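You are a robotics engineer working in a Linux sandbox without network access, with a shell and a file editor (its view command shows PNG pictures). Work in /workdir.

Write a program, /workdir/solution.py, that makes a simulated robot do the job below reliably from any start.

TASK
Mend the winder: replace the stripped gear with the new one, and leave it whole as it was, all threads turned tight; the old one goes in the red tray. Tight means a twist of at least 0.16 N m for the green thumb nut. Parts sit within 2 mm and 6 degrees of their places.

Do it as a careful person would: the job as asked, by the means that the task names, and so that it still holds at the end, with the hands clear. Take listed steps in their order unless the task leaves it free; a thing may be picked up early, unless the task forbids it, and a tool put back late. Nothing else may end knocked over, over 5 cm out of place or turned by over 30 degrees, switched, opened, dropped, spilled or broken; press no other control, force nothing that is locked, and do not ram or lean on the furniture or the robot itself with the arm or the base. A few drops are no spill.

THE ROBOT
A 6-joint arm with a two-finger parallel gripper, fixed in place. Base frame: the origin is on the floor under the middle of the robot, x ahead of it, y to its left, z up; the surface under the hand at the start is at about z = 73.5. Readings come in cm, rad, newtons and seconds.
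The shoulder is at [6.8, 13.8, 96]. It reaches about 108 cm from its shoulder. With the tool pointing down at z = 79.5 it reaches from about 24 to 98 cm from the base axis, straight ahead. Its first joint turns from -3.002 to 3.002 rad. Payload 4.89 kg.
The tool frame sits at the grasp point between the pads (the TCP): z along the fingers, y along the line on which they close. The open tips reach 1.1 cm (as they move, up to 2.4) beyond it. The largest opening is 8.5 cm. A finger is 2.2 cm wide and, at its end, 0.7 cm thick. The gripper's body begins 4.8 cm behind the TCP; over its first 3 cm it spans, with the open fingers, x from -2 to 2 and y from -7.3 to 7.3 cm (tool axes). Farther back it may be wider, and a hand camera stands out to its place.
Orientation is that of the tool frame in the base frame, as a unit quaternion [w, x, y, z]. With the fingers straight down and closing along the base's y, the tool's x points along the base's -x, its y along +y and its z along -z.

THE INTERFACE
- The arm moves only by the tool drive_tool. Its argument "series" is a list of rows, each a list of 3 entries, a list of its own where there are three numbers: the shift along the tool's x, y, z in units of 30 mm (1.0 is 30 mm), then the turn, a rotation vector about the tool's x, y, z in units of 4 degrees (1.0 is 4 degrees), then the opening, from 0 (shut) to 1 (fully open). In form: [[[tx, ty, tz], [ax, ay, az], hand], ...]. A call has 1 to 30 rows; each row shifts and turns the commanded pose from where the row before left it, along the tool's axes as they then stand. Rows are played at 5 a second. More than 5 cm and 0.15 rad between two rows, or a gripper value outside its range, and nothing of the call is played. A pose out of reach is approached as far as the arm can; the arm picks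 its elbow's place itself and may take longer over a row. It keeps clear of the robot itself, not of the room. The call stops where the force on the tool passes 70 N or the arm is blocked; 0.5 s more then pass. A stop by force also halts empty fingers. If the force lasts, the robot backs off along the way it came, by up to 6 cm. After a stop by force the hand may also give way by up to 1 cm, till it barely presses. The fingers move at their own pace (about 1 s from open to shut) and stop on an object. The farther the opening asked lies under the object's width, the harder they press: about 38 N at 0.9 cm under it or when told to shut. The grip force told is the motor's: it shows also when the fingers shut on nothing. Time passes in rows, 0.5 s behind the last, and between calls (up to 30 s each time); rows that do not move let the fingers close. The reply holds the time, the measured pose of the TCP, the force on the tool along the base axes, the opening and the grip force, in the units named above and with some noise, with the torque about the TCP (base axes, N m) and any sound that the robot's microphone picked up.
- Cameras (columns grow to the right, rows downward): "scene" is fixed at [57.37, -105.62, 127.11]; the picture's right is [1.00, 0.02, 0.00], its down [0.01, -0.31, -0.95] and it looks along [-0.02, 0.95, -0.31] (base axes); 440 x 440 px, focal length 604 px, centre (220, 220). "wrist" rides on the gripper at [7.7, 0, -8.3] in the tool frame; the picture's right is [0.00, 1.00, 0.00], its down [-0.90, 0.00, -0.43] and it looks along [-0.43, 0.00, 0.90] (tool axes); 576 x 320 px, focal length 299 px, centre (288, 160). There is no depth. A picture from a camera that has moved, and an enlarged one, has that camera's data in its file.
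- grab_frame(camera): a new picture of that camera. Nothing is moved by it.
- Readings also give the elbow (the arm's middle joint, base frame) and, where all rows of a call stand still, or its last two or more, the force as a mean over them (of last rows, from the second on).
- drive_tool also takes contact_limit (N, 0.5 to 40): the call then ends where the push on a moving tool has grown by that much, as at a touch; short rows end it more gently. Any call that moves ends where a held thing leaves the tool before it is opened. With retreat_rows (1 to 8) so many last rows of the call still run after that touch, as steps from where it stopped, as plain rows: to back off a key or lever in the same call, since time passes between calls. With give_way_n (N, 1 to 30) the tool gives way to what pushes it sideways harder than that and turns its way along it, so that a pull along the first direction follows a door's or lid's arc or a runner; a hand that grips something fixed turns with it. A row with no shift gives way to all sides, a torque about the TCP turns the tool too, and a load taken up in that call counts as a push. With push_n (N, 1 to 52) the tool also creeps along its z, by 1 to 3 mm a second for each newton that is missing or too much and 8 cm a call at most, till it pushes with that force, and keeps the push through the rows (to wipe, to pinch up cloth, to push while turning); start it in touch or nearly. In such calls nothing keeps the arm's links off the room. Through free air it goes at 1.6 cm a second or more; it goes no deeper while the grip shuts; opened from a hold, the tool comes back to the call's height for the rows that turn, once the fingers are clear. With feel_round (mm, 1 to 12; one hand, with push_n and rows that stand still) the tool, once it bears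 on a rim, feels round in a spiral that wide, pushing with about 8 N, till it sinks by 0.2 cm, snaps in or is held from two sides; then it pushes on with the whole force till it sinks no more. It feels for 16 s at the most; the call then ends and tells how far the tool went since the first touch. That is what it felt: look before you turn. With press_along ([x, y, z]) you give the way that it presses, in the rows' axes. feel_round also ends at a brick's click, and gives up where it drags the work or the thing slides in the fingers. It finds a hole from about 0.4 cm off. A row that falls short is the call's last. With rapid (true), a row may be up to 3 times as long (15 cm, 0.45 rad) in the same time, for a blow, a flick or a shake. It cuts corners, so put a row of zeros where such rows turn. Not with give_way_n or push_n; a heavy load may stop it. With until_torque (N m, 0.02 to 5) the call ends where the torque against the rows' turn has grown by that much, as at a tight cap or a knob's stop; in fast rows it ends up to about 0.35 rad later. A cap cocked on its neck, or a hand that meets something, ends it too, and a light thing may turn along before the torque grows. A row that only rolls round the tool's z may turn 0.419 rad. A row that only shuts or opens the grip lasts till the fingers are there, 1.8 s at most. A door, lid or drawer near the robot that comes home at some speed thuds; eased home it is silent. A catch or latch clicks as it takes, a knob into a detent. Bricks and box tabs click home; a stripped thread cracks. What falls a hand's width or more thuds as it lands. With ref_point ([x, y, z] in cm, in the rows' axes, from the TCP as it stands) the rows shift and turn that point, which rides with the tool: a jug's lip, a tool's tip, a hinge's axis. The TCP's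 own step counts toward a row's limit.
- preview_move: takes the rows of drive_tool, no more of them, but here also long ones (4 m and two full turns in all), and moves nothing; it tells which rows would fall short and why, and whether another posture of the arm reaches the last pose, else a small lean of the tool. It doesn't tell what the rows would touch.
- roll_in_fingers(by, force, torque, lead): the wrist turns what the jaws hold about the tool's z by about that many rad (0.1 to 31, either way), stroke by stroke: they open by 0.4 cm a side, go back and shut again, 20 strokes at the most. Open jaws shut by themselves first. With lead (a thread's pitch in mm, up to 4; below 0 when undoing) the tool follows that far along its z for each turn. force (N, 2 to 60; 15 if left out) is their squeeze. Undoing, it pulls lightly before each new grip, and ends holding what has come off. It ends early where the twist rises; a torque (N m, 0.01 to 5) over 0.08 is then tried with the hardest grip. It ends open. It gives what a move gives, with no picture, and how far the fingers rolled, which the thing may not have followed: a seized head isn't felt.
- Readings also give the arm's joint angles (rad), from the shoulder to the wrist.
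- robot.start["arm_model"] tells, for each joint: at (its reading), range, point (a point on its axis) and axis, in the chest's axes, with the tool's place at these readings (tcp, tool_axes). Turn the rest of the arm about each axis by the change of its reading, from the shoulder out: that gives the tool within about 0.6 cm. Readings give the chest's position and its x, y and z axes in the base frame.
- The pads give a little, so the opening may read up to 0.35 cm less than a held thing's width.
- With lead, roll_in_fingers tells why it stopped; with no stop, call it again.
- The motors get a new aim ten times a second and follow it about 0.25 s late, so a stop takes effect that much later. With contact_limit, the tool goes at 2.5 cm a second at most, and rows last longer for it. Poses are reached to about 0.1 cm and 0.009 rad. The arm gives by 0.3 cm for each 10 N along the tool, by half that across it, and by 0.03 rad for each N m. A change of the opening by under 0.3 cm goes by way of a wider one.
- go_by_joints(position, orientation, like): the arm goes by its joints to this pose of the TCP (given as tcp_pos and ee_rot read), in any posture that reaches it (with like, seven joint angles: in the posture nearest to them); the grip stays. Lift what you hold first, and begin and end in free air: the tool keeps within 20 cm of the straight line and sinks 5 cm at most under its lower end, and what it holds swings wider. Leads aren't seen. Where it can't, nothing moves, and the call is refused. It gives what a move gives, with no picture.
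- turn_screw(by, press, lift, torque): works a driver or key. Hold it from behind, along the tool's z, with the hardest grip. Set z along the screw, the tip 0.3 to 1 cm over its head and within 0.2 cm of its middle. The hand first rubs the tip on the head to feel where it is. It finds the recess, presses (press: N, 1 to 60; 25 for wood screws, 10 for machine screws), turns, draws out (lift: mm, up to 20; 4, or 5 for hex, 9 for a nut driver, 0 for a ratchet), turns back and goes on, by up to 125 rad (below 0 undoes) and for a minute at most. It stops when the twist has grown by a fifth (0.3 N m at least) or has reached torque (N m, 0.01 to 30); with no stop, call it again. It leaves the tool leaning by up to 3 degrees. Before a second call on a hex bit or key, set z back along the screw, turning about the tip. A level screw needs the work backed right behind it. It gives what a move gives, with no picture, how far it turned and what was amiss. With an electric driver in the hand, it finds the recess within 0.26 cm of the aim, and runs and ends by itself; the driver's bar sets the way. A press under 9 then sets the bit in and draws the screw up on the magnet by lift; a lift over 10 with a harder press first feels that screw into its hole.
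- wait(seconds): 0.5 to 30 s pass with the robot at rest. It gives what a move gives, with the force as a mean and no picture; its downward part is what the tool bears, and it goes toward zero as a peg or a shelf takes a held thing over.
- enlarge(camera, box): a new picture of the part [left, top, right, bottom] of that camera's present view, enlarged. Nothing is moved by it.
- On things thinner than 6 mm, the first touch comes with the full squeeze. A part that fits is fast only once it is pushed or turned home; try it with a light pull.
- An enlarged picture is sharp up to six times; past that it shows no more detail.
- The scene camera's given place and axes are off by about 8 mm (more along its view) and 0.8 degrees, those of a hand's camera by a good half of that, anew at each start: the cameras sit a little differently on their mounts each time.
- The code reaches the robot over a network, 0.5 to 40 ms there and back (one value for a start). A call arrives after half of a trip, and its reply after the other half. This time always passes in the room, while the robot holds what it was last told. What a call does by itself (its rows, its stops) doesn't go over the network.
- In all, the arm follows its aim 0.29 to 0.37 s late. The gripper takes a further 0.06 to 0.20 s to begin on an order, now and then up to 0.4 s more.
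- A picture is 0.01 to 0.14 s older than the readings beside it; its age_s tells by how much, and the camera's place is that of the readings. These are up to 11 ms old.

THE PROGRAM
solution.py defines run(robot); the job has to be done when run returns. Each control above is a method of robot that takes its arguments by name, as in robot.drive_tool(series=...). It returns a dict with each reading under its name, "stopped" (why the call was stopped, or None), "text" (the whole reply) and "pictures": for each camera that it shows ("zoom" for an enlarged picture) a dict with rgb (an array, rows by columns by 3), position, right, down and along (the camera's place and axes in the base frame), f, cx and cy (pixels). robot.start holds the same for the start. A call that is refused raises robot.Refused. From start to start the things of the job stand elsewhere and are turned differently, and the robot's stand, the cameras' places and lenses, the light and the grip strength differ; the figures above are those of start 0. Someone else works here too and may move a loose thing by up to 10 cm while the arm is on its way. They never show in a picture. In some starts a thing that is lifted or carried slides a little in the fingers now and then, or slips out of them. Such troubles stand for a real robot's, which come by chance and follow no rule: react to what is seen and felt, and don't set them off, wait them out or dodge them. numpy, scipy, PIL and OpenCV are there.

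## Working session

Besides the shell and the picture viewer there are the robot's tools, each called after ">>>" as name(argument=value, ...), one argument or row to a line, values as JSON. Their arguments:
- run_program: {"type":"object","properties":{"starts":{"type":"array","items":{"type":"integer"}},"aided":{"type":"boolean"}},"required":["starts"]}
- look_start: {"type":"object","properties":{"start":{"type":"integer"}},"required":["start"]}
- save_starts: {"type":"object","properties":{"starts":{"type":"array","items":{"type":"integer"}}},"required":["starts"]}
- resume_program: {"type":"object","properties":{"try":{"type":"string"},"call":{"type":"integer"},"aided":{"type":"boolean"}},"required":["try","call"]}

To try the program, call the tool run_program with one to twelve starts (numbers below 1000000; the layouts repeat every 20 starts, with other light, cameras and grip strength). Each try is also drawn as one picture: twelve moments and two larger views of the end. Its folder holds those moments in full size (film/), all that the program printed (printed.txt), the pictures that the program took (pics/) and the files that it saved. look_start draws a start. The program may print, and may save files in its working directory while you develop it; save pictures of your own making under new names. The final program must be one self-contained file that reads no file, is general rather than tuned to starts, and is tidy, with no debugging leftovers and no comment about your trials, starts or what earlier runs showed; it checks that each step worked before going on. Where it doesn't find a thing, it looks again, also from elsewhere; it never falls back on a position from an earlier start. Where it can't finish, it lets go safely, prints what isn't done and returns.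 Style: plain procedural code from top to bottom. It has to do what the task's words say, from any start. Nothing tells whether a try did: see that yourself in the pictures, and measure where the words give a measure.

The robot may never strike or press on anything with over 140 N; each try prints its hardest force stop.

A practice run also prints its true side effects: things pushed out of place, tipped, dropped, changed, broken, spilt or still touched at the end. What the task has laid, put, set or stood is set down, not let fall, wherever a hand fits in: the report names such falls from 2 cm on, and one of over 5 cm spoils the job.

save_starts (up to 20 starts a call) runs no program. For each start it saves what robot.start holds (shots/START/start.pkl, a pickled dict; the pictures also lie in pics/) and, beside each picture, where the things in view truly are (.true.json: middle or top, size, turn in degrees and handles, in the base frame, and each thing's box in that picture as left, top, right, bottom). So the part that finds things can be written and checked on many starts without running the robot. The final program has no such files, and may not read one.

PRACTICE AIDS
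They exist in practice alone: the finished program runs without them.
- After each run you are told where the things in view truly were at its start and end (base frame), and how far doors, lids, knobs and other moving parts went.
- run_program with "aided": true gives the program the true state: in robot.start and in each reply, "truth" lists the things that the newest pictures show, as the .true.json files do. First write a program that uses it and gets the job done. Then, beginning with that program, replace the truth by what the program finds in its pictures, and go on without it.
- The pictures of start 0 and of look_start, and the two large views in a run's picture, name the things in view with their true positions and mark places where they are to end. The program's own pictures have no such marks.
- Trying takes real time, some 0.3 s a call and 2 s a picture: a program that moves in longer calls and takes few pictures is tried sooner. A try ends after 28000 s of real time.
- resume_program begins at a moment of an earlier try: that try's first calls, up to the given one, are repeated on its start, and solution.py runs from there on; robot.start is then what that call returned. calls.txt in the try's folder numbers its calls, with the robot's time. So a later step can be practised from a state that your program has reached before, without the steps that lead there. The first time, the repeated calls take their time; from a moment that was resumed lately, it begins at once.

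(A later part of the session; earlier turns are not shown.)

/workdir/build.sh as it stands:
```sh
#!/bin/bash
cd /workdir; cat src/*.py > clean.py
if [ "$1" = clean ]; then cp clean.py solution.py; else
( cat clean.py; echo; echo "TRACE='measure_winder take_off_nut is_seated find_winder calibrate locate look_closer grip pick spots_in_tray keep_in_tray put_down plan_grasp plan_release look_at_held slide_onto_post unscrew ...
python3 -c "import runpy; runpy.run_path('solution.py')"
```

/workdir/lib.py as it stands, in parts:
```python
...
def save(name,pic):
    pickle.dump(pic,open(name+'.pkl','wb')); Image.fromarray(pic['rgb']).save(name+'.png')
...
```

```bash
cd /workdir && for s in 028_start124 026_start104; do echo == $s; grep -nE "roll_in|thumb nut|screw_on" runs/$s/log.txt | cut -c1-420; done
```

```text
== 028_start124
25:> take_off (thumb nut) t=44.1 call=33
26:  > pick (thumb nut) t=52.0 call=36
27:    > grip (thumb nut) t=52.0 call=36
28:      > plan_grasp (thumb nut) t=52.0 call=36
34:      !!#49 green thumb nut MOVED [56.4  2.7 83.5] -> [56.4  2.7 83.8] yaw -45->-114 tilt 0 0
35:      #49 roll_in_fingers {'by': -31, 'lead': -1.25, 'force': 30} [56.48, 2.65, 85.72] F [0.06, 0.07, -0.08] T [0.01, 0.01, 0.02] open 3.8 0.0 ['fingers rolled: -11.362', 'strokes: 6']
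36:      !!#50 green thumb nut MOVED [56.4  2.7 83.8] -> [56.4  2.7 84. ] yaw -114->-115 tilt 0 0
37:      #50 roll_in_fingers {'by': -31, 'lead': -1.25, 'force': 30} [56.39, 2.74, 86.01] F [0.07, 0.06, -0.24] T [0.0, -0.08, 0.04] open 3.8 0.0 ['fingers rolled: -12.566', 'strokes: 5']
38:      !!#51 green thumb nut MOVED [56.4  2.7 84. ] -> [56.4  2.7 84.3] yaw -115->-116 tilt 0 0
39:      #51 roll_in_fingers {'by': -31, 'lead': -1.25, 'force': 30} [56.41, 2.68, 86.3] F [-0.15, 0.07, 0.1] T [0.02, 0.02, -0.01] open 3.8 0.0 ['fingers rolled: -12.566', 'strokes: 5']
40:      #52 roll_in_fingers {'by': -31, 'lead': -1.25, 'force': 30} [56.4, 2.7, 86.93] F [-0.9, 0.8, -0.4] T [0.01, 0.01, -0.01] open 2.53 49.1 ['fingers rolled: -6.283', 'strokes: 3', 'stopped: it has come off its thread and is still held']
43:    > look_at_held (thumb nut) t=297.4 call=53
44:      fit018  thumb nut <[56.43  2.75 86.16] y64.3 t0.8> score 0.78 0.4s TRUE [56.4, 2.8, 86.9] foot 86.1 y-115.0 t1
47:  > put_down (thumb nut ([48.26 -5.41 73.52] [ 53.54 -10.03  73.52] [43.34  0.28 73.52] [43.39  8.76 73.52])) t=297.4 call=54
48:    > plan_release (thumb nut [48.26 -5.41 73.52]) t=297.4 call=54
53:    fit019  thumb nut <[48.25 -5.5  73.52] y-44.8 t0.1> score 0.88 0.3s TRUE [48.3, -5.5, 74.2] foot 73.5 y135.0 t0
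263:> put_on (thumb nut) t=812.0 call=331
264:  > locate (thumb nut) t=812.0 call=331
265:    > look_closer (thumb nut pic [48.25 -5.5  74.27]) t=820.1 call=334
266:      fit051 upright thumb nut <[48.23 -5.49 73.4 ] y-14.5 t0.8> score 0.86 0.8s TRUE [48.3, -5.5, 74.2] foot 73.5 y135.0 t0
269:  > pick (thumb nut) t=827.8 call=343
270:    > grip (thumb nut) t=827.8 call=343
271:      > plan_grasp (thumb nut) t=827.8 call=343
274:      fit052  thumb nut <[48.26 -5.46 73.52] y-14.8 t0.0> score 0.83 0.4s TRUE [48.3, -5.5, 74.2] foot 73.5 y135.0 t0
278:    > look_at_held (thumb nut) t=858.6 call=359
279:      fit053  thumb nut <[48.33 -5.29 86.19] y-14.3 t0.8> score 0.80 0.4s TRUE [48.3, -5.3, 86.9] foot 86.2 y135.0 t0
282:  > screw_on_nut () t=858.6 call=360
283:    > bring_over_post (thumb nut -0.37) t=858.6 call=360
284:      > look_at_held (thumb nut) t=861.3 call=361
285:        fit054  thumb nut <[56.42  2.69 86.25] y-21.5 t0.5> score 0.78 0.4s TRUE [56.4, 2.7, 87.0] foot 86.2 y128.0 t1
291:    #371 roll_in_fingers {'by': 31, 'lead': 1.25, 'force': 20, 'torque': 0.25} [56.41, 2.7, 85.94] F [-0.17, -0.04, 0.17] T [0.02, 0.05, -0.02] open 3.8 0.0 ['fingers rolled: 19.024', 'strokes: 7']
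292:    !!#372 green thumb nut MOVED [56.4  2.7 83.9] -> [56.4  2.7 83.6] yaw 119->-61 tilt 0 0
293:    #372 roll_in_fingers {'by': 31, 'lead': 1.25, 'force': 20, 'torque': 0.25} [56.43, 2.69, 85.58] F [0.12, -0.32, 0.05] T [0.05, -0.05, 0.04] open 3.8 0.1 ['fingers rolled: 15.708', 'strokes: 6']
294:    !!#373 green thumb nut MOVED [56.4  2.7 83.6] -> [56.4  2.7 83.5] yaw -61->128 tilt 0 0
295:    #373 roll_in_fingers {'by': 31, 'lead': 1.25, 'force': 20, 'torque': 0.25} [56.43, 2.69, 85.53] F [0.22, -0.16, 0.3] T [-0.05, 0.01, 0.0] open 3.8 0.1 ['fingers rolled: 2.251', 'strokes: 3', 'stopped: the twist at the wrist rose to the torque asked for']
296:  < screw_on_nut True
298:  > is_seated (thumb nut) t=1042.8 call=376
299:    fit055  thumb nut <[56.4   2.69 82.8 ] y-51.9 t0.2> score 0.80 0.4s TRUE [56.4, 2.7, 83.5] foot 82.8 y128.0 t0
== 026_start104
25:> take_off (thumb nut) t=43.5 call=33
26:  > pick (thumb nut) t=51.2 call=36
27:    > grip (thumb nut) t=51.2 call=36
28:      > plan_grasp (thumb nut) t=51.2 call=36
34:      !!#50 green thumb nut MOVED [56.4  2.7 83.5] -> [56.4  2.7 83.8] yaw -45->-114 tilt 0 0
35:      #50 roll_in_fingers {'by': -31, 'lead': -1.25, 'force': 30} [56.46, 2.61, 85.78] F [-0.02, 0.21, 0.06] T [-0.02, 0.02, -0.01] open 3.77 0.1 ['fingers rolled: -11.362', 'strokes: 6']
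36:      !!#51 green thumb nut MOVED [56.4  2.7 83.8] -> [56.4  2.7 84. ] yaw -114->-114 tilt 0 0
37:      #51 roll_in_fingers {'by': -31, 'lead': -1.25, 'force': 30} [56.42, 2.71, 86.07] F [0.26, -0.03, 0.05] T [0.0, -0.02, -0.02] open 3.77 0.0 ['fingers rolled: -12.566', 'strokes: 5']
38:      !!#52 green thumb nut MOVED [56.4  2.7 84. ] -> [56.4  2.7 84.3] yaw -114->-115 tilt 0 0
39:      #52 roll_in_fingers {'by': -31, 'lead': -1.25, 'force': 30} [56.45, 2.64, 86.27] F [0.0, 0.05, -0.02] T [0.02, 0.04, -0.02] open 3.77 0.0 ['fingers rolled: -12.566', 'strokes: 5']
40:      #53 roll_in_fingers {'by': -31, 'lead': -1.25, 'force': 30} [56.31, 2.73, 86.86] F [-0.3, -0.9, 0.1] T [-0.03, 0.0, 0.0] open 2.55 48.3 ['fingers rolled: -3.142', 'strokes: 2', 'stopped: it has come off its thread and is still held']
43:    > look_at_held (thumb nut) t=280.6 call=54
44:      fit018  thumb nut <[56.58  2.82 86.15] y65.4 t0.6> score 0.77 0.5s TRUE [56.5, 2.8, 86.8] foot 86.1 y65.0 t0
47:  > put_down (thumb nut ([48.26 -5.39 73.58] [43.71 -0.04 73.58] [ 53.17 -10.38  73.58] [44.86  9.49 73.58])) t=280.6 call=55
48:    > plan_release (thumb nut [48.26 -5.39 73.58]) t=280.6 call=55
53:    fit019  thumb nut <[48.38 -5.4  73.58] y-45.0 t0.3> score 0.88 0.3s TRUE [48.4, -5.4, 74.2] foot 73.5 y-45.0 t0
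261:> put_on (thumb nut) t=781.0 call=335
262:  > locate (thumb nut) t=781.0 call=335
263:    > look_closer (thumb nut pic [48.38 -5.4  74.33]) t=788.0 call=338
264:      fit051 upright thumb nut <[48.42 -5.34 73.42] y15.3 t0.8> score 0.87 0.8s TRUE [48.4, -5.4, 74.2] foot 73.5 y-45.0 t0
267:  > pick (thumb nut) t=795.3 call=347
268:    > grip (thumb nut) t=795.3 call=347
269:      > plan_grasp (thumb nut) t=795.3 call=347
272:      fit052  thumb nut <[48.33 -5.45 73.58] y15.0 t0.0> score 0.82 0.4s TRUE [48.4, -5.4, 74.2] foot 73.5 y-45.0 t0
276:    > look_at_held (thumb nut) t=824.9 call=363
277:      fit053  thumb nut <[48.42 -5.7  86.21] y15.7 t0.6> score 0.81 0.4s TRUE [48.4, -5.7, 86.9] foot 86.2 y-45.0 t0
280:  > screw_on_nut () t=824.9 call=364
281:    > bring_over_post (thumb nut 0.16) t=824.9 call=364
282:      > look_at_held (thumb nut) t=827.5 call=365
283:        fit054  thumb nut <[56.46  2.88 86.49] y8.5 t0.4> score 0.84 0.4s TRUE [56.5, 2.9, 87.2] foot 86.4 y-52.0 t1
289:    #375 roll_in_fingers {'by': 31, 'lead': 1.25, 'force': 20, 'torque': 0.25} [56.33, 2.65, 86.11] F [-0.18, 0.05, -0.15] T [0.03, -0.02, 0.01] open 3.8 0.1 ['fingers rolled: 19.024', 'strokes: 7']
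290:    !!#376 green thumb nut MOVED [56.4  2.7 83.9] -> [56.4  2.7 83.6] yaw -61->119 tilt 0 0
291:    #376 roll_in_fingers {'by': 31, 'lead': 1.25, 'force': 20, 'torque': 0.25} [56.35, 2.67, 85.83] F [0.18, 0.13, 0.02] T [0.03, 0.0, -0.02] open 3.8 0.1 ['fingers rolled: 15.708', 'strokes: 6']
292:    !!#377 green thumb nut MOVED [56.4  2.7 83.6] -> [56.4  2.7 83.5] yaw 119->-51 tilt 0 0
293:    #377 roll_in_fingers {'by': 31, 'lead': 1.25, 'force': 20, 'torque': 0.25} [56.41, 2.64, 85.78] F [-0.21, 0.14, -0.12] T [0.04, 0.01, 0.01] open 3.8 0.1 ['fingers rolled: 2.251', 'strokes: 3', 'stopped: the twist at the wrist rose to the torque asked for']
294:  < screw_on_nut True
296:  > is_seated (thumb nut) t=1008.5 call=380
297:    fit055  thumb nut <[56.42  2.63 82.84] y-50.7 t0.8> score 0.79 0.4s TRUE [56.4, 2.7, 83.5] foot 82.8 y-51.0 t0
```

```bash
cd /workdir && ./build.sh clean && cp solution.py clean_v5.py && diff clean_v4.py solution.py; awk 'length>120' solution.py | wc -l; grep -nE "open\(|pickle|truth|import " solution.py; python3 -m pyflakes solution.py 2>&1 | head; ls runs | sed 's/.*_start//' | sort -n | uniq | tr '\n' ' '
```

```text
1019a1020,1021
>     if now.held is not None and not holding():
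>         print(f"The {now.held['name']} is not in the fingers as it should be.")
1046a1049
>         print(f"The {part['name']} is no longer where it was seen.")
0
11:from functools import lru_cache
12:from itertools import product
13:from types import SimpleNamespace
15:import cv2
16:import numpy as np
17:from scipy.optimize import least_squares
18:from scipy.spatial.transform import Rotation
19:from scipy.stats import gmean
python3.13: No module named pyflakes
0 1 2 3 4 5 6 7 8 9 10 11 12 13 14 15 16 17 18 19 24 25 26 27 28 29 30 31 32 33 34 35 36 37 38 39 40 41 42 43 44 45 46 47 100 101 102 103 104 105 106 107 108 109 110 111 112 113 114 115 116 117 118 119 120 121 122 123 124 125 126 127 128 129 130 131 132 133 134 135 
```

>>> run_program(
  starts=[48,49,50,51,52,53,54,55,56,57,58,59],
)

```text
start 48: the program ran to its end; ended at 1127 s after 462 calls; force stops 0; side effects: none; picture: runs/029_start48/film.png
truly, at the start (base frame, cm): new gear middle [99.4, -29.1, 74.8], turned 117.0 degrees; string drum middle [70.6, -4.4, 80.5], turned -45.0 degrees; hand crank middle [70.3, -4.1, 83.6], turned -45.0 degrees; green thumb nut middle [70.6, -4.4, 83.5], turned -45.0 degrees; stripped gear middle [70.6, -4.4, 77.8], turned -45.0 degrees; red tray top [62.1, 18.2, 73.9], turned -45.0 degrees
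truly, at the end (base frame, cm): new gear middle [70.6, -4.4, 77.8], turned 134.0 degrees; string drum middle [70.6, -4.3, 80.5], turned -45.0 degrees; hand crank middle [70.3, -4.0, 83.6], turned -45.0 degrees; green thumb nut middle [70.6, -4.4, 83.5], turned -31.0 degrees; stripped gear middle [62.0, 18.2, 75.2], turned -30.0 degrees; red tray top [62.1, 18.2, 73.9], turned -45.0 degrees; red tray middle [62.1, 18.2, 74.9], turned -45.0 degrees; winder leaflet middle [95.1, 12.7, 86.8], turned -50.0 degrees
The crank is no longer where it was seen.
The winder is mended and the stripped gear lies in the red tray.

start 49: the program ran to its end; ended at 952 s after 366 calls; force stops 0; side effects: none; picture: runs/029_start49/film.png
truly, at the start (base frame, cm): new gear middle [61.9, -22.4, 74.8], turned -63.0 degrees; string drum middle [60.0, -0.8, 80.5], turned -45.0 degrees; hand crank middle [59.7, -0.6, 83.6], turned -45.0 degrees; green thumb nut middle [60.0, -0.8, 83.5], turned -45.0 degrees; stripped gear middle [60.0, -0.8, 77.8], turned -45.0 degrees
truly, at the end (base frame, cm): new gear middle [60.0, -0.9, 77.8], turned -46.0 degrees; string drum middle [59.9, -0.8, 80.5], turned -46.0 degrees; hand crank middle [59.6, -0.6, 83.6], turned -46.0 degrees; green thumb nut middle [60.0, -0.8, 83.5], turned -54.0 degrees; stripped gear middle [51.7, 21.9, 75.2], turned -45.0 degrees; red tray top [51.5, 21.8, 73.9], turned -45.0 degrees; red tray middle [51.5, 21.8, 74.9], turned -45.0 degrees; winder leaflet middle [80.0, 17.5, 86.8], turned -45.0 degrees
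The winder is mended and the stripped gear lies in the red tray.

start 50: the program ran to its end; ended at 960 s after 357 calls; force stops 0; side effects: none; picture: runs/029_start50/film.png
truly, at the start (base frame, cm): new gear middle [93.8, 1.5, 74.8], turned -119.0 degrees; string drum middle [81.2, -0.8, 80.5], turned -45.0 degrees; hand crank middle [80.9, -0.6, 83.6], turned -45.0 degrees; green thumb nut middle [81.2, -0.8, 83.5], turned -45.0 degrees; stripped gear middle [81.2, -0.8, 77.8], turned -45.0 degrees; red tray top [72.7, 21.8, 73.9], turned -45.0 degrees; red tray middle [72.7, 21.8, 74.9], turned -45.0 degrees
truly, at the end (base frame, cm): new gear middle [81.2, -0.9, 77.8], turned -136.0 degrees; string drum middle [81.2, -0.8, 80.5], turned -46.0 degrees; hand crank middle [80.9, -0.5, 83.6], turned -45.0 degrees; green thumb nut middle [81.2, -0.8, 83.5], turned -53.0 degrees; stripped gear middle [72.6, 21.7, 75.2], turned -45.0 degrees; red tray top [72.7, 21.8, 73.9], turned -45.0 degrees; red tray middle [72.7, 21.8, 74.9], turned -45.0 degrees; winder leaflet middle [100.5, 20.0, 86.8], turned -44.0 degrees
The winder is mended and the stripped gear lies in the red tray.

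start 51: the program ran to its end; ended at 974 s after 358 calls; force stops 0; side effects: none; picture: runs/029_start51/film.png
truly, at the start (base frame, cm): new gear middle [86.4, -24.0, 74.8], turned -70.0 degrees; string drum middle [67.0, -7.9, 80.5], turned -45.0 degrees; hand crank middle [66.8, -7.6, 83.6], turned -45.0 degrees; green thumb nut middle [67.0, -7.9, 83.5], turned -45.0 degrees; stripped gear middle [67.0, -7.9, 77.8], turned -45.0 degrees; red tray top [58.5, 14.7, 73.9], turned -45.0 degrees; red tray middle [58.5, 14.7, 74.9], turned -45.0 degrees
truly, at the end (base frame, cm): new gear middle [67.1, -7.9, 77.8], turned -45.0 degrees; string drum middle [67.1, -7.9, 80.5], turned -45.0 degrees; hand crank middle [66.8, -7.7, 83.6], turned -45.0 degrees; green thumb nut middle [67.0, -7.9, 83.5], turned -30.0 degrees; stripped gear middle [58.5, 14.7, 75.2], turned -30.0 degrees; red tray top [58.5, 14.7, 73.9], turned -45.0 degrees; red tray middle [58.5, 14.7, 74.9], turned -45.0 degrees; winder leaflet middle [89.1, 10.2, 86.8], turned -43.0 degrees
The winder is mended and the stripped gear lies in the red tray.

start 52: the program ran to its end; ended at 955 s after 359 calls; force stops 0; side effects: none; picture: runs/029_start52/film.png
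truly, at the start (base frame, cm): new gear middle [75.9, -16.1, 74.8], turned -82.0 degrees; string drum middle [67.0, -0.8, 80.5], turned -45.0 degrees; hand crank middle [66.8, -0.6, 83.6], turned -45.0 degrees; green thumb nut middle [67.0, -0.8, 83.5], turned -45.0 degrees; stripped gear middle [67.0, -0.8, 77.8], turned -45.0 degrees
truly, at the end (base frame, cm): new gear middle [67.1, -0.8, 77.8], turned -46.0 degrees; string drum middle [67.0, -0.8, 80.5], turned -45.0 degrees; hand crank middle [66.8, -0.5, 83.6], turned -45.0 degrees; green thumb nut middle [67.0, -0.8, 83.5], turned -32.0 degrees; stripped gear middle [58.7, 21.7, 75.2], turned -45.0 degrees; red tray top [58.5, 21.8, 73.9], turned -45.0 degrees; red tray middle [58.5, 21.8, 74.9], turned -45.0 degrees; winder leaflet middle [92.0, 6.0, 86.8], turned -63.0 degrees
The winder is mended and the stripped gear lies in the red tray.

start 53: the program ran to its end; ended at 948 s after 375 calls; force stops 0; side effects: none; picture: runs/029_start53/film.png
truly, at the start (base frame, cm): new gear middle [64.1, -23.7, 74.8], turned 162.0 degrees; string drum middle [63.5, -4.4, 80.5], turned -45.0 degrees; hand crank middle [63.2, -4.1, 83.6], turned -45.0 degrees; green thumb nut middle [63.5, -4.4, 83.5], turned -45.0 degrees; stripped gear middle [63.5, -4.4, 77.8], turned -45.0 degrees; red tray top [55.0, 18.2, 73.9], turned -45.0 degrees
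truly, at the end (base frame, cm): new gear middle [63.5, -4.4, 77.8], turned 135.0 degrees; string drum middle [63.5, -4.4, 80.5], turned -45.0 degrees; hand crank middle [63.1, -4.2, 83.6], turned -45.0 degrees; green thumb nut middle [63.5, -4.4, 83.5], turned -24.0 degrees; stripped gear middle [55.1, 18.2, 75.2], turned -30.0 degrees; red tray top [55.0, 18.2, 73.9], turned -45.0 degrees; red tray middle [55.0, 18.2, 74.9], turned -45.0 degrees; winder leaflet middle [85.3, 0.0, 86.8], turned -55.0 degrees
The winder is mended and the stripped gear lies in the red tray.

start 54: the program ran to its end; ended at 1047 s after 403 calls; force stops 0; side effects: none; picture: runs/029_start54/film.png
truly, at the start (base frame, cm): new gear middle [77.1, -2.4, 74.8], turned 93.0 degrees; string drum middle [63.5, 9.8, 80.5], turned -45.0 degrees; hand crank middle [63.2, 10.0, 83.6], turned -45.0 degrees; green thumb nut middle [63.5, 9.8, 83.5], turned -45.0 degrees; stripped gear middle [63.5, 9.8, 77.8], turned -45.0 degrees; red tray top [55.0, 32.4, 73.9], turned -45.0 degrees; red tray middle [55.0, 32.4, 74.9], turned -45.0 degrees
truly, at the end (base frame, cm): new gear middle [63.5, 9.7, 77.8], turned 44.0 degrees; string drum middle [63.5, 9.7, 80.5], turned -45.0 degrees; hand crank middle [63.2, 10.0, 83.6], turned -45.0 degrees; green thumb nut middle [63.5, 9.8, 83.5], turned 132.0 degrees; stripped gear middle [55.0, 32.3, 75.2], turned -46.0 degrees; red tray top [55.0, 32.4, 73.9], turned -45.0 degrees; red tray middle [55.0, 32.4, 74.9], turned -45.0 degrees; winder leaflet middle [87.7, 25.6, 86.8], turned -49.0 degrees
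The new gear is no longer where it was seen.
The winder is mended and the stripped gear lies in the red tray.

start 55: the program ran to its end; ended at 961 s after 350 calls; force stops 0; side effects: none; picture: runs/029_start55/film.png
truly, at the start (base frame, cm): new gear middle [85.2, -19.2, 74.8], turned -61.0 degrees; string drum middle [70.6, 2.7, 80.5], turned -45.0 degrees; hand crank middle [70.3, 3.0, 83.6], turned -45.0 degrees; green thumb nut middle [70.6, 2.7, 83.5], turned -45.0 degrees; stripped gear middle [70.6, 2.7, 77.8], turned -45.0 degrees; red tray top [62.1, 25.3, 73.9], turned -45.0 degrees; red tray middle [62.1, 25.3, 74.9], turned -45.0 degrees; winder leaflet middle [86.9, 25.8, 86.8], turned -48.0 degrees
truly, at the end (base frame, cm): new gear middle [70.5, 2.7, 77.8], turned -45.0 degrees; string drum middle [70.5, 2.7, 80.5], turned -45.0 degrees; hand crank middle [70.2, 3.0, 83.6], turned -45.0 degrees; green thumb nut middle [70.6, 2.7, 83.5], turned -51.0 degrees; stripped gear middle [62.0, 25.2, 75.2], turned -45.0 degrees; red tray top [62.1, 25.3, 73.9], turned -45.0 degrees; red tray middle [62.1, 25.3, 74.9], turned -45.0 degrees; winder leaflet middle [86.9, 25.8, 86.8], turned -48.0 degrees
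The winder is mended and the stripped gear lies in the red tray.

start 56: the program ran to its end; ended at 955 s after 348 calls; force stops 0; side effects: none; picture: runs/029_start56/film.png
truly, at the start (base frame, cm): new gear middle [89.2, -27.2, 74.8], turned -16.0 degrees; string drum middle [74.1, -7.9, 80.5], turned -45.0 degrees; hand crank middle [73.8, -7.6, 83.6], turned -45.0 degrees; green thumb nut middle [74.1, -7.9, 83.5], turned -45.0 degrees; stripped gear middle [74.1, -7.9, 77.8], turned -45.0 degrees; red tray top [65.6, 14.7, 73.9], turned -45.0 degrees
truly, at the end (base frame, cm): new gear middle [74.1, -7.9, 77.8], turned -45.0 degrees; string drum middle [74.1, -7.9, 80.5], turned -44.0 degrees; hand crank middle [73.8, -7.7, 83.6], turned -45.0 degrees; green thumb nut middle [74.1, -7.9, 83.5], turned -27.0 degrees; stripped gear middle [65.7, 14.6, 75.2], turned -30.0 degrees; red tray top [65.6, 14.7, 73.9], turned -45.0 degrees; red tray middle [65.6, 14.7, 74.9], turned -45.0 degrees; winder leaflet middle [97.8, -3.4, 86.8], turned -44.0 degrees
The winder is mended and the stripped gear lies in the red tray.

start 57: the program ran to its end; ended at 1043 s after 393 calls; force stops 0; side effects: none; picture: runs/029_start57/film.png
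truly, at the start (base frame, cm): new gear middle [85.5, -16.5, 74.8], turned -8.0 degrees; string drum middle [63.5, 9.8, 80.5], turned -45.0 degrees; hand crank middle [63.2, 10.0, 83.6], turned -45.0 degrees; green thumb nut middle [63.5, 9.8, 83.5], turned -45.0 degrees; stripped gear middle [63.5, 9.8, 77.8], turned -45.0 degrees; red tray top [55.0, 32.4, 73.9], turned -45.0 degrees; red tray middle [55.0, 32.4, 74.9], turned -45.0 degrees
truly, at the end (base frame, cm): new gear middle [63.5, 9.8, 77.8], turned 45.0 degrees; string drum middle [63.5, 9.7, 80.5], turned -45.0 degrees; hand crank middle [63.2, 10.0, 83.6], turned -45.0 degrees; green thumb nut middle [63.5, 9.8, 83.5], turned -46.0 degrees; stripped gear middle [55.1, 32.4, 75.2], turned -45.0 degrees; red tray top [55.0, 32.4, 73.9], turned -45.0 degrees; red tray middle [55.0, 32.4, 74.9], turned -45.0 degrees; winder leaflet middle [88.7, 23.2, 86.8], turned -42.0 degrees
The new gear is no longer where it was seen.
The winder is mended and the stripped gear lies in the red tray.

start 58: the program ran to its end; ended at 972 s after 362 calls; force stops 0; side effects: none; picture: runs/029_start58/film.png
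truly, at the start (base frame, cm): new gear middle [78.2, -4.0, 74.8], turned -73.0 degrees; string drum middle [60.0, -0.8, 80.5], turned -45.0 degrees; hand crank middle [59.7, -0.6, 83.6], turned -45.0 degrees; green thumb nut middle [60.0, -0.8, 83.5], turned -45.0 degrees; stripped gear middle [60.0, -0.8, 77.8], turned -45.0 degrees; red tray top [51.5, 21.8, 73.9], turned -45.0 degrees; red tray middle [51.5, 21.8, 74.9], turned -45.0 degrees; winder leaflet middle [77.4, 22.2, 86.8], turned -46.0 degrees
truly, at the end (base frame, cm): new gear middle [59.9, -0.8, 77.8], turned -45.0 degrees; string drum middle [59.9, -0.8, 80.5], turned -46.0 degrees; hand crank middle [59.7, -0.5, 83.6], turned -45.0 degrees; green thumb nut middle [60.0, -0.8, 83.5], turned -54.0 degrees; stripped gear middle [51.4, 21.8, 75.2], turned -45.0 degrees; red tray top [51.5, 21.8, 73.9], turned -45.0 degrees; red tray middle [51.5, 21.8, 74.9], turned -45.0 degrees; winder leaflet middle [77.4, 22.2, 86.8], turned -46.0 degrees
The winder is mended and the stripped gear lies in the red tray.

start 59: the program ran to its end; ended at 1008 s after 399 calls; force stops 0; side effects: none; picture: runs/029_start59/film.png
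truly, at the start (base frame, cm): new gear middle [89.6, -31.5, 74.8], turned 1.0 degrees; string drum middle [67.0, -0.8, 80.5], turned -45.0 degrees; hand crank middle [66.8, -0.6, 83.6], turned -45.0 degrees; green thumb nut middle [67.0, -0.8, 83.5], turned -45.0 degrees; stripped gear middle [67.0, -0.8, 77.8], turned -45.0 degrees; red tray top [58.5, 21.8, 73.9], turned -45.0 degrees; red tray middle [58.5, 21.8, 74.9], turned -45.0 degrees
truly, at the end (base frame, cm): new gear middle [67.1, -0.9, 77.8], turned 44.0 degrees; string drum middle [67.1, -0.8, 80.5], turned -46.0 degrees; hand crank middle [66.8, -0.5, 83.6], turned -46.0 degrees; green thumb nut middle [67.0, -0.8, 83.5], turned -52.0 degrees; stripped gear middle [58.5, 21.7, 75.2], turned -45.0 degrees; red tray top [58.5, 21.8, 73.9], turned -45.0 degrees; red tray middle [58.5, 21.8, 74.9], turned -45.0 degrees; winder leaflet middle [91.0, 4.8, 86.8], turned -38.0 degrees
The drum is no longer where it was seen.
The winder is mended and the stripped gear lies in the red tray.
```

```bash
cd /workdir && ls runs/029_start48 runs/029_start48/film | head -40; python3 - <<'E'
from PIL import Image
im=Image.open('runs/029_start48/film.png'); print(im.size)
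E
```

```text
runs/029_start48:
calls.txt
film
film.png
pics
printed.txt
solution.py

runs/029_start48/film:
00_0s.png
01_27s.png
02_48s.png
03_130s.png
04_296s.png
05_347s.png
06_431s.png
07_505s.png
08_623s.png
09_773s.png
10_907s.png
11_1127s.png
(1280, 1000)
```

View /workdir/runs/029_start48/film.png

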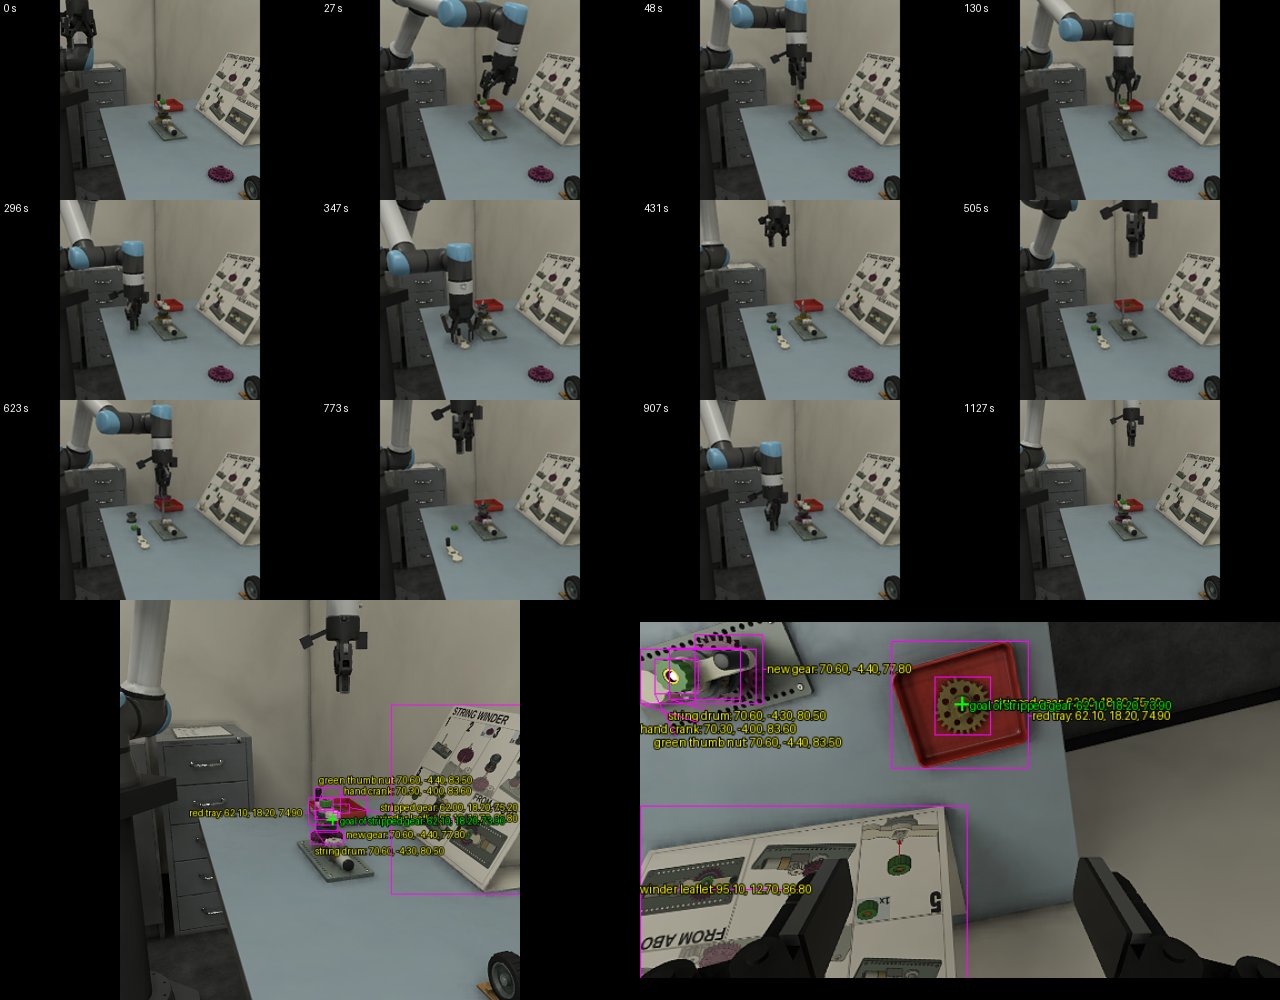

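```bash
cd /workdir && python3 - <<'E'
from PIL import Image, ImageDraw
sheet=Image.new('RGB',(1600,1200))
for k,s in enumerate(range(48,60)):
    im=Image.open(f'runs/029_start{s}/film.png').crop((120,600,520,1000))
    import glob
    last=sorted(glob.glob(f'runs/029_start{s}/film/*.png'))[-1]
    im=Image.open(last).convert('RGB').resize((400,400))
    ImageDraw.Draw(im).text((5,5),str(s),fill=(255,255,0))
    sheet.paste(im,(k%4*400,k//4*400))
sheet.save('v/ends029.png')
E
cmp solution.py runs/029_start59/solution.py && echo identical
```

```text
identical
```

View /workdir/v/ends029.png

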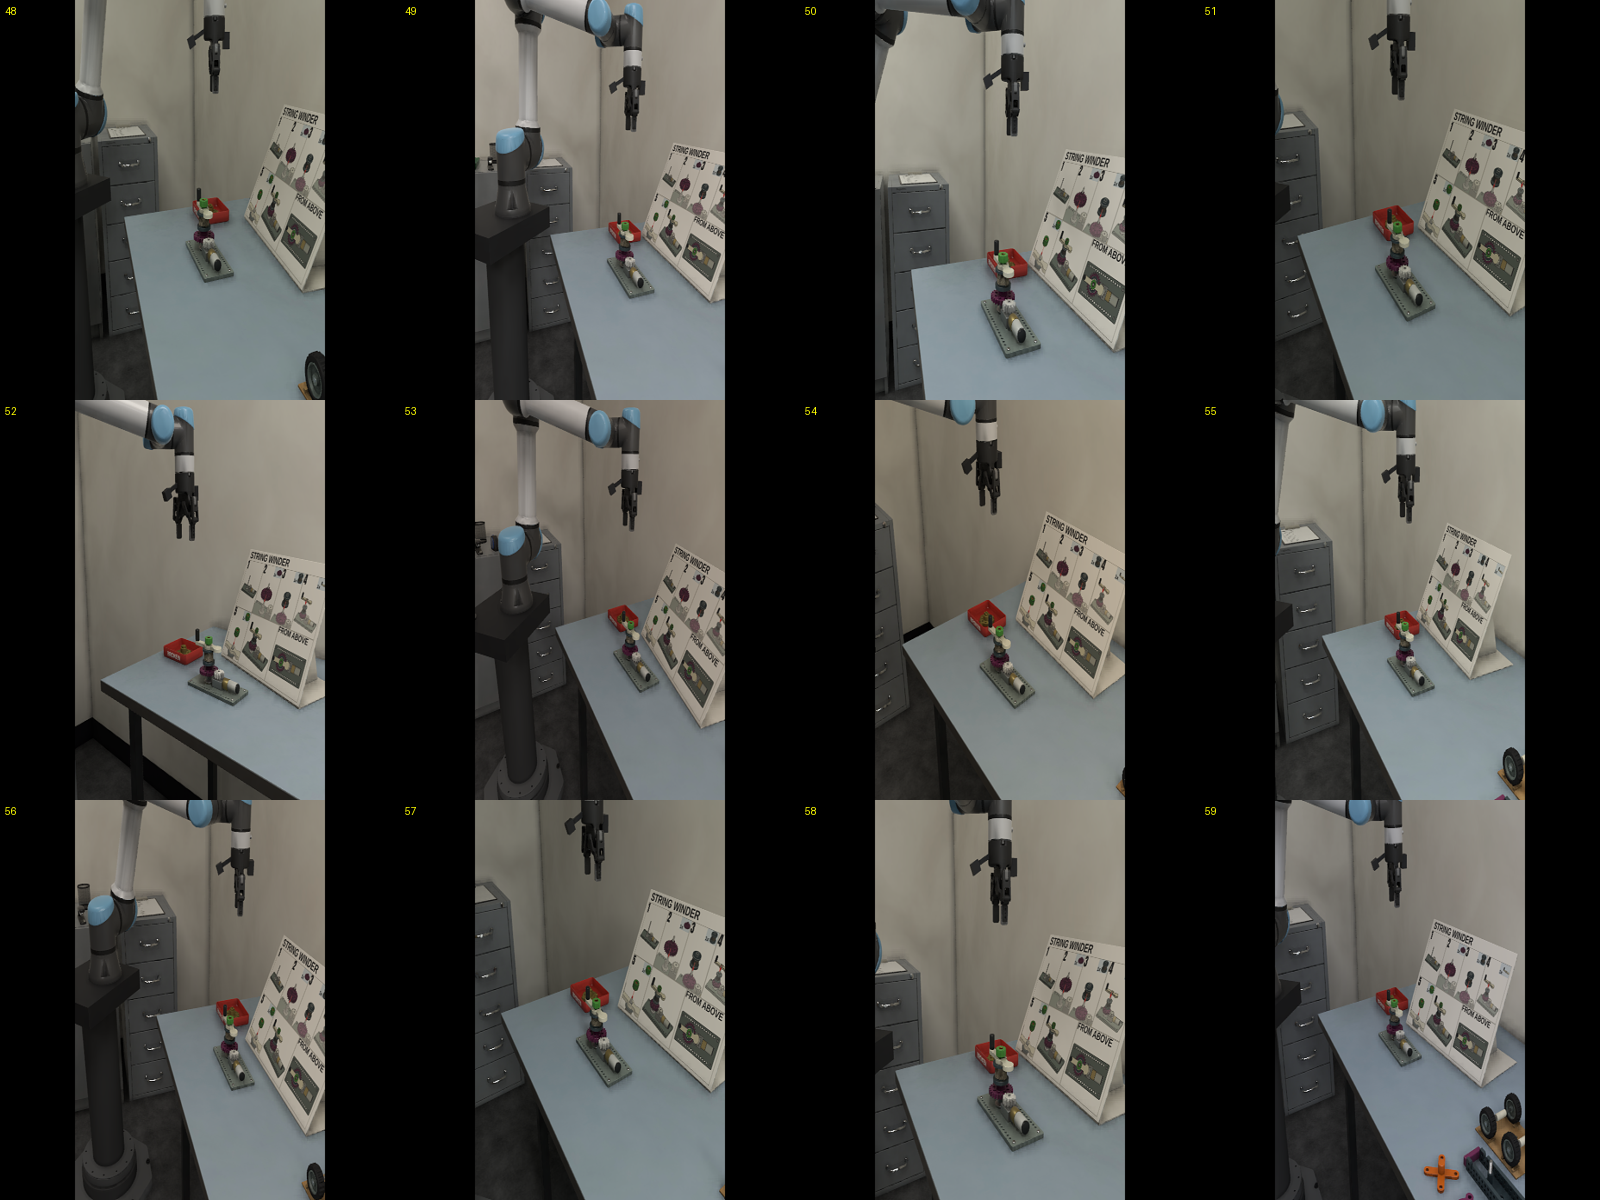

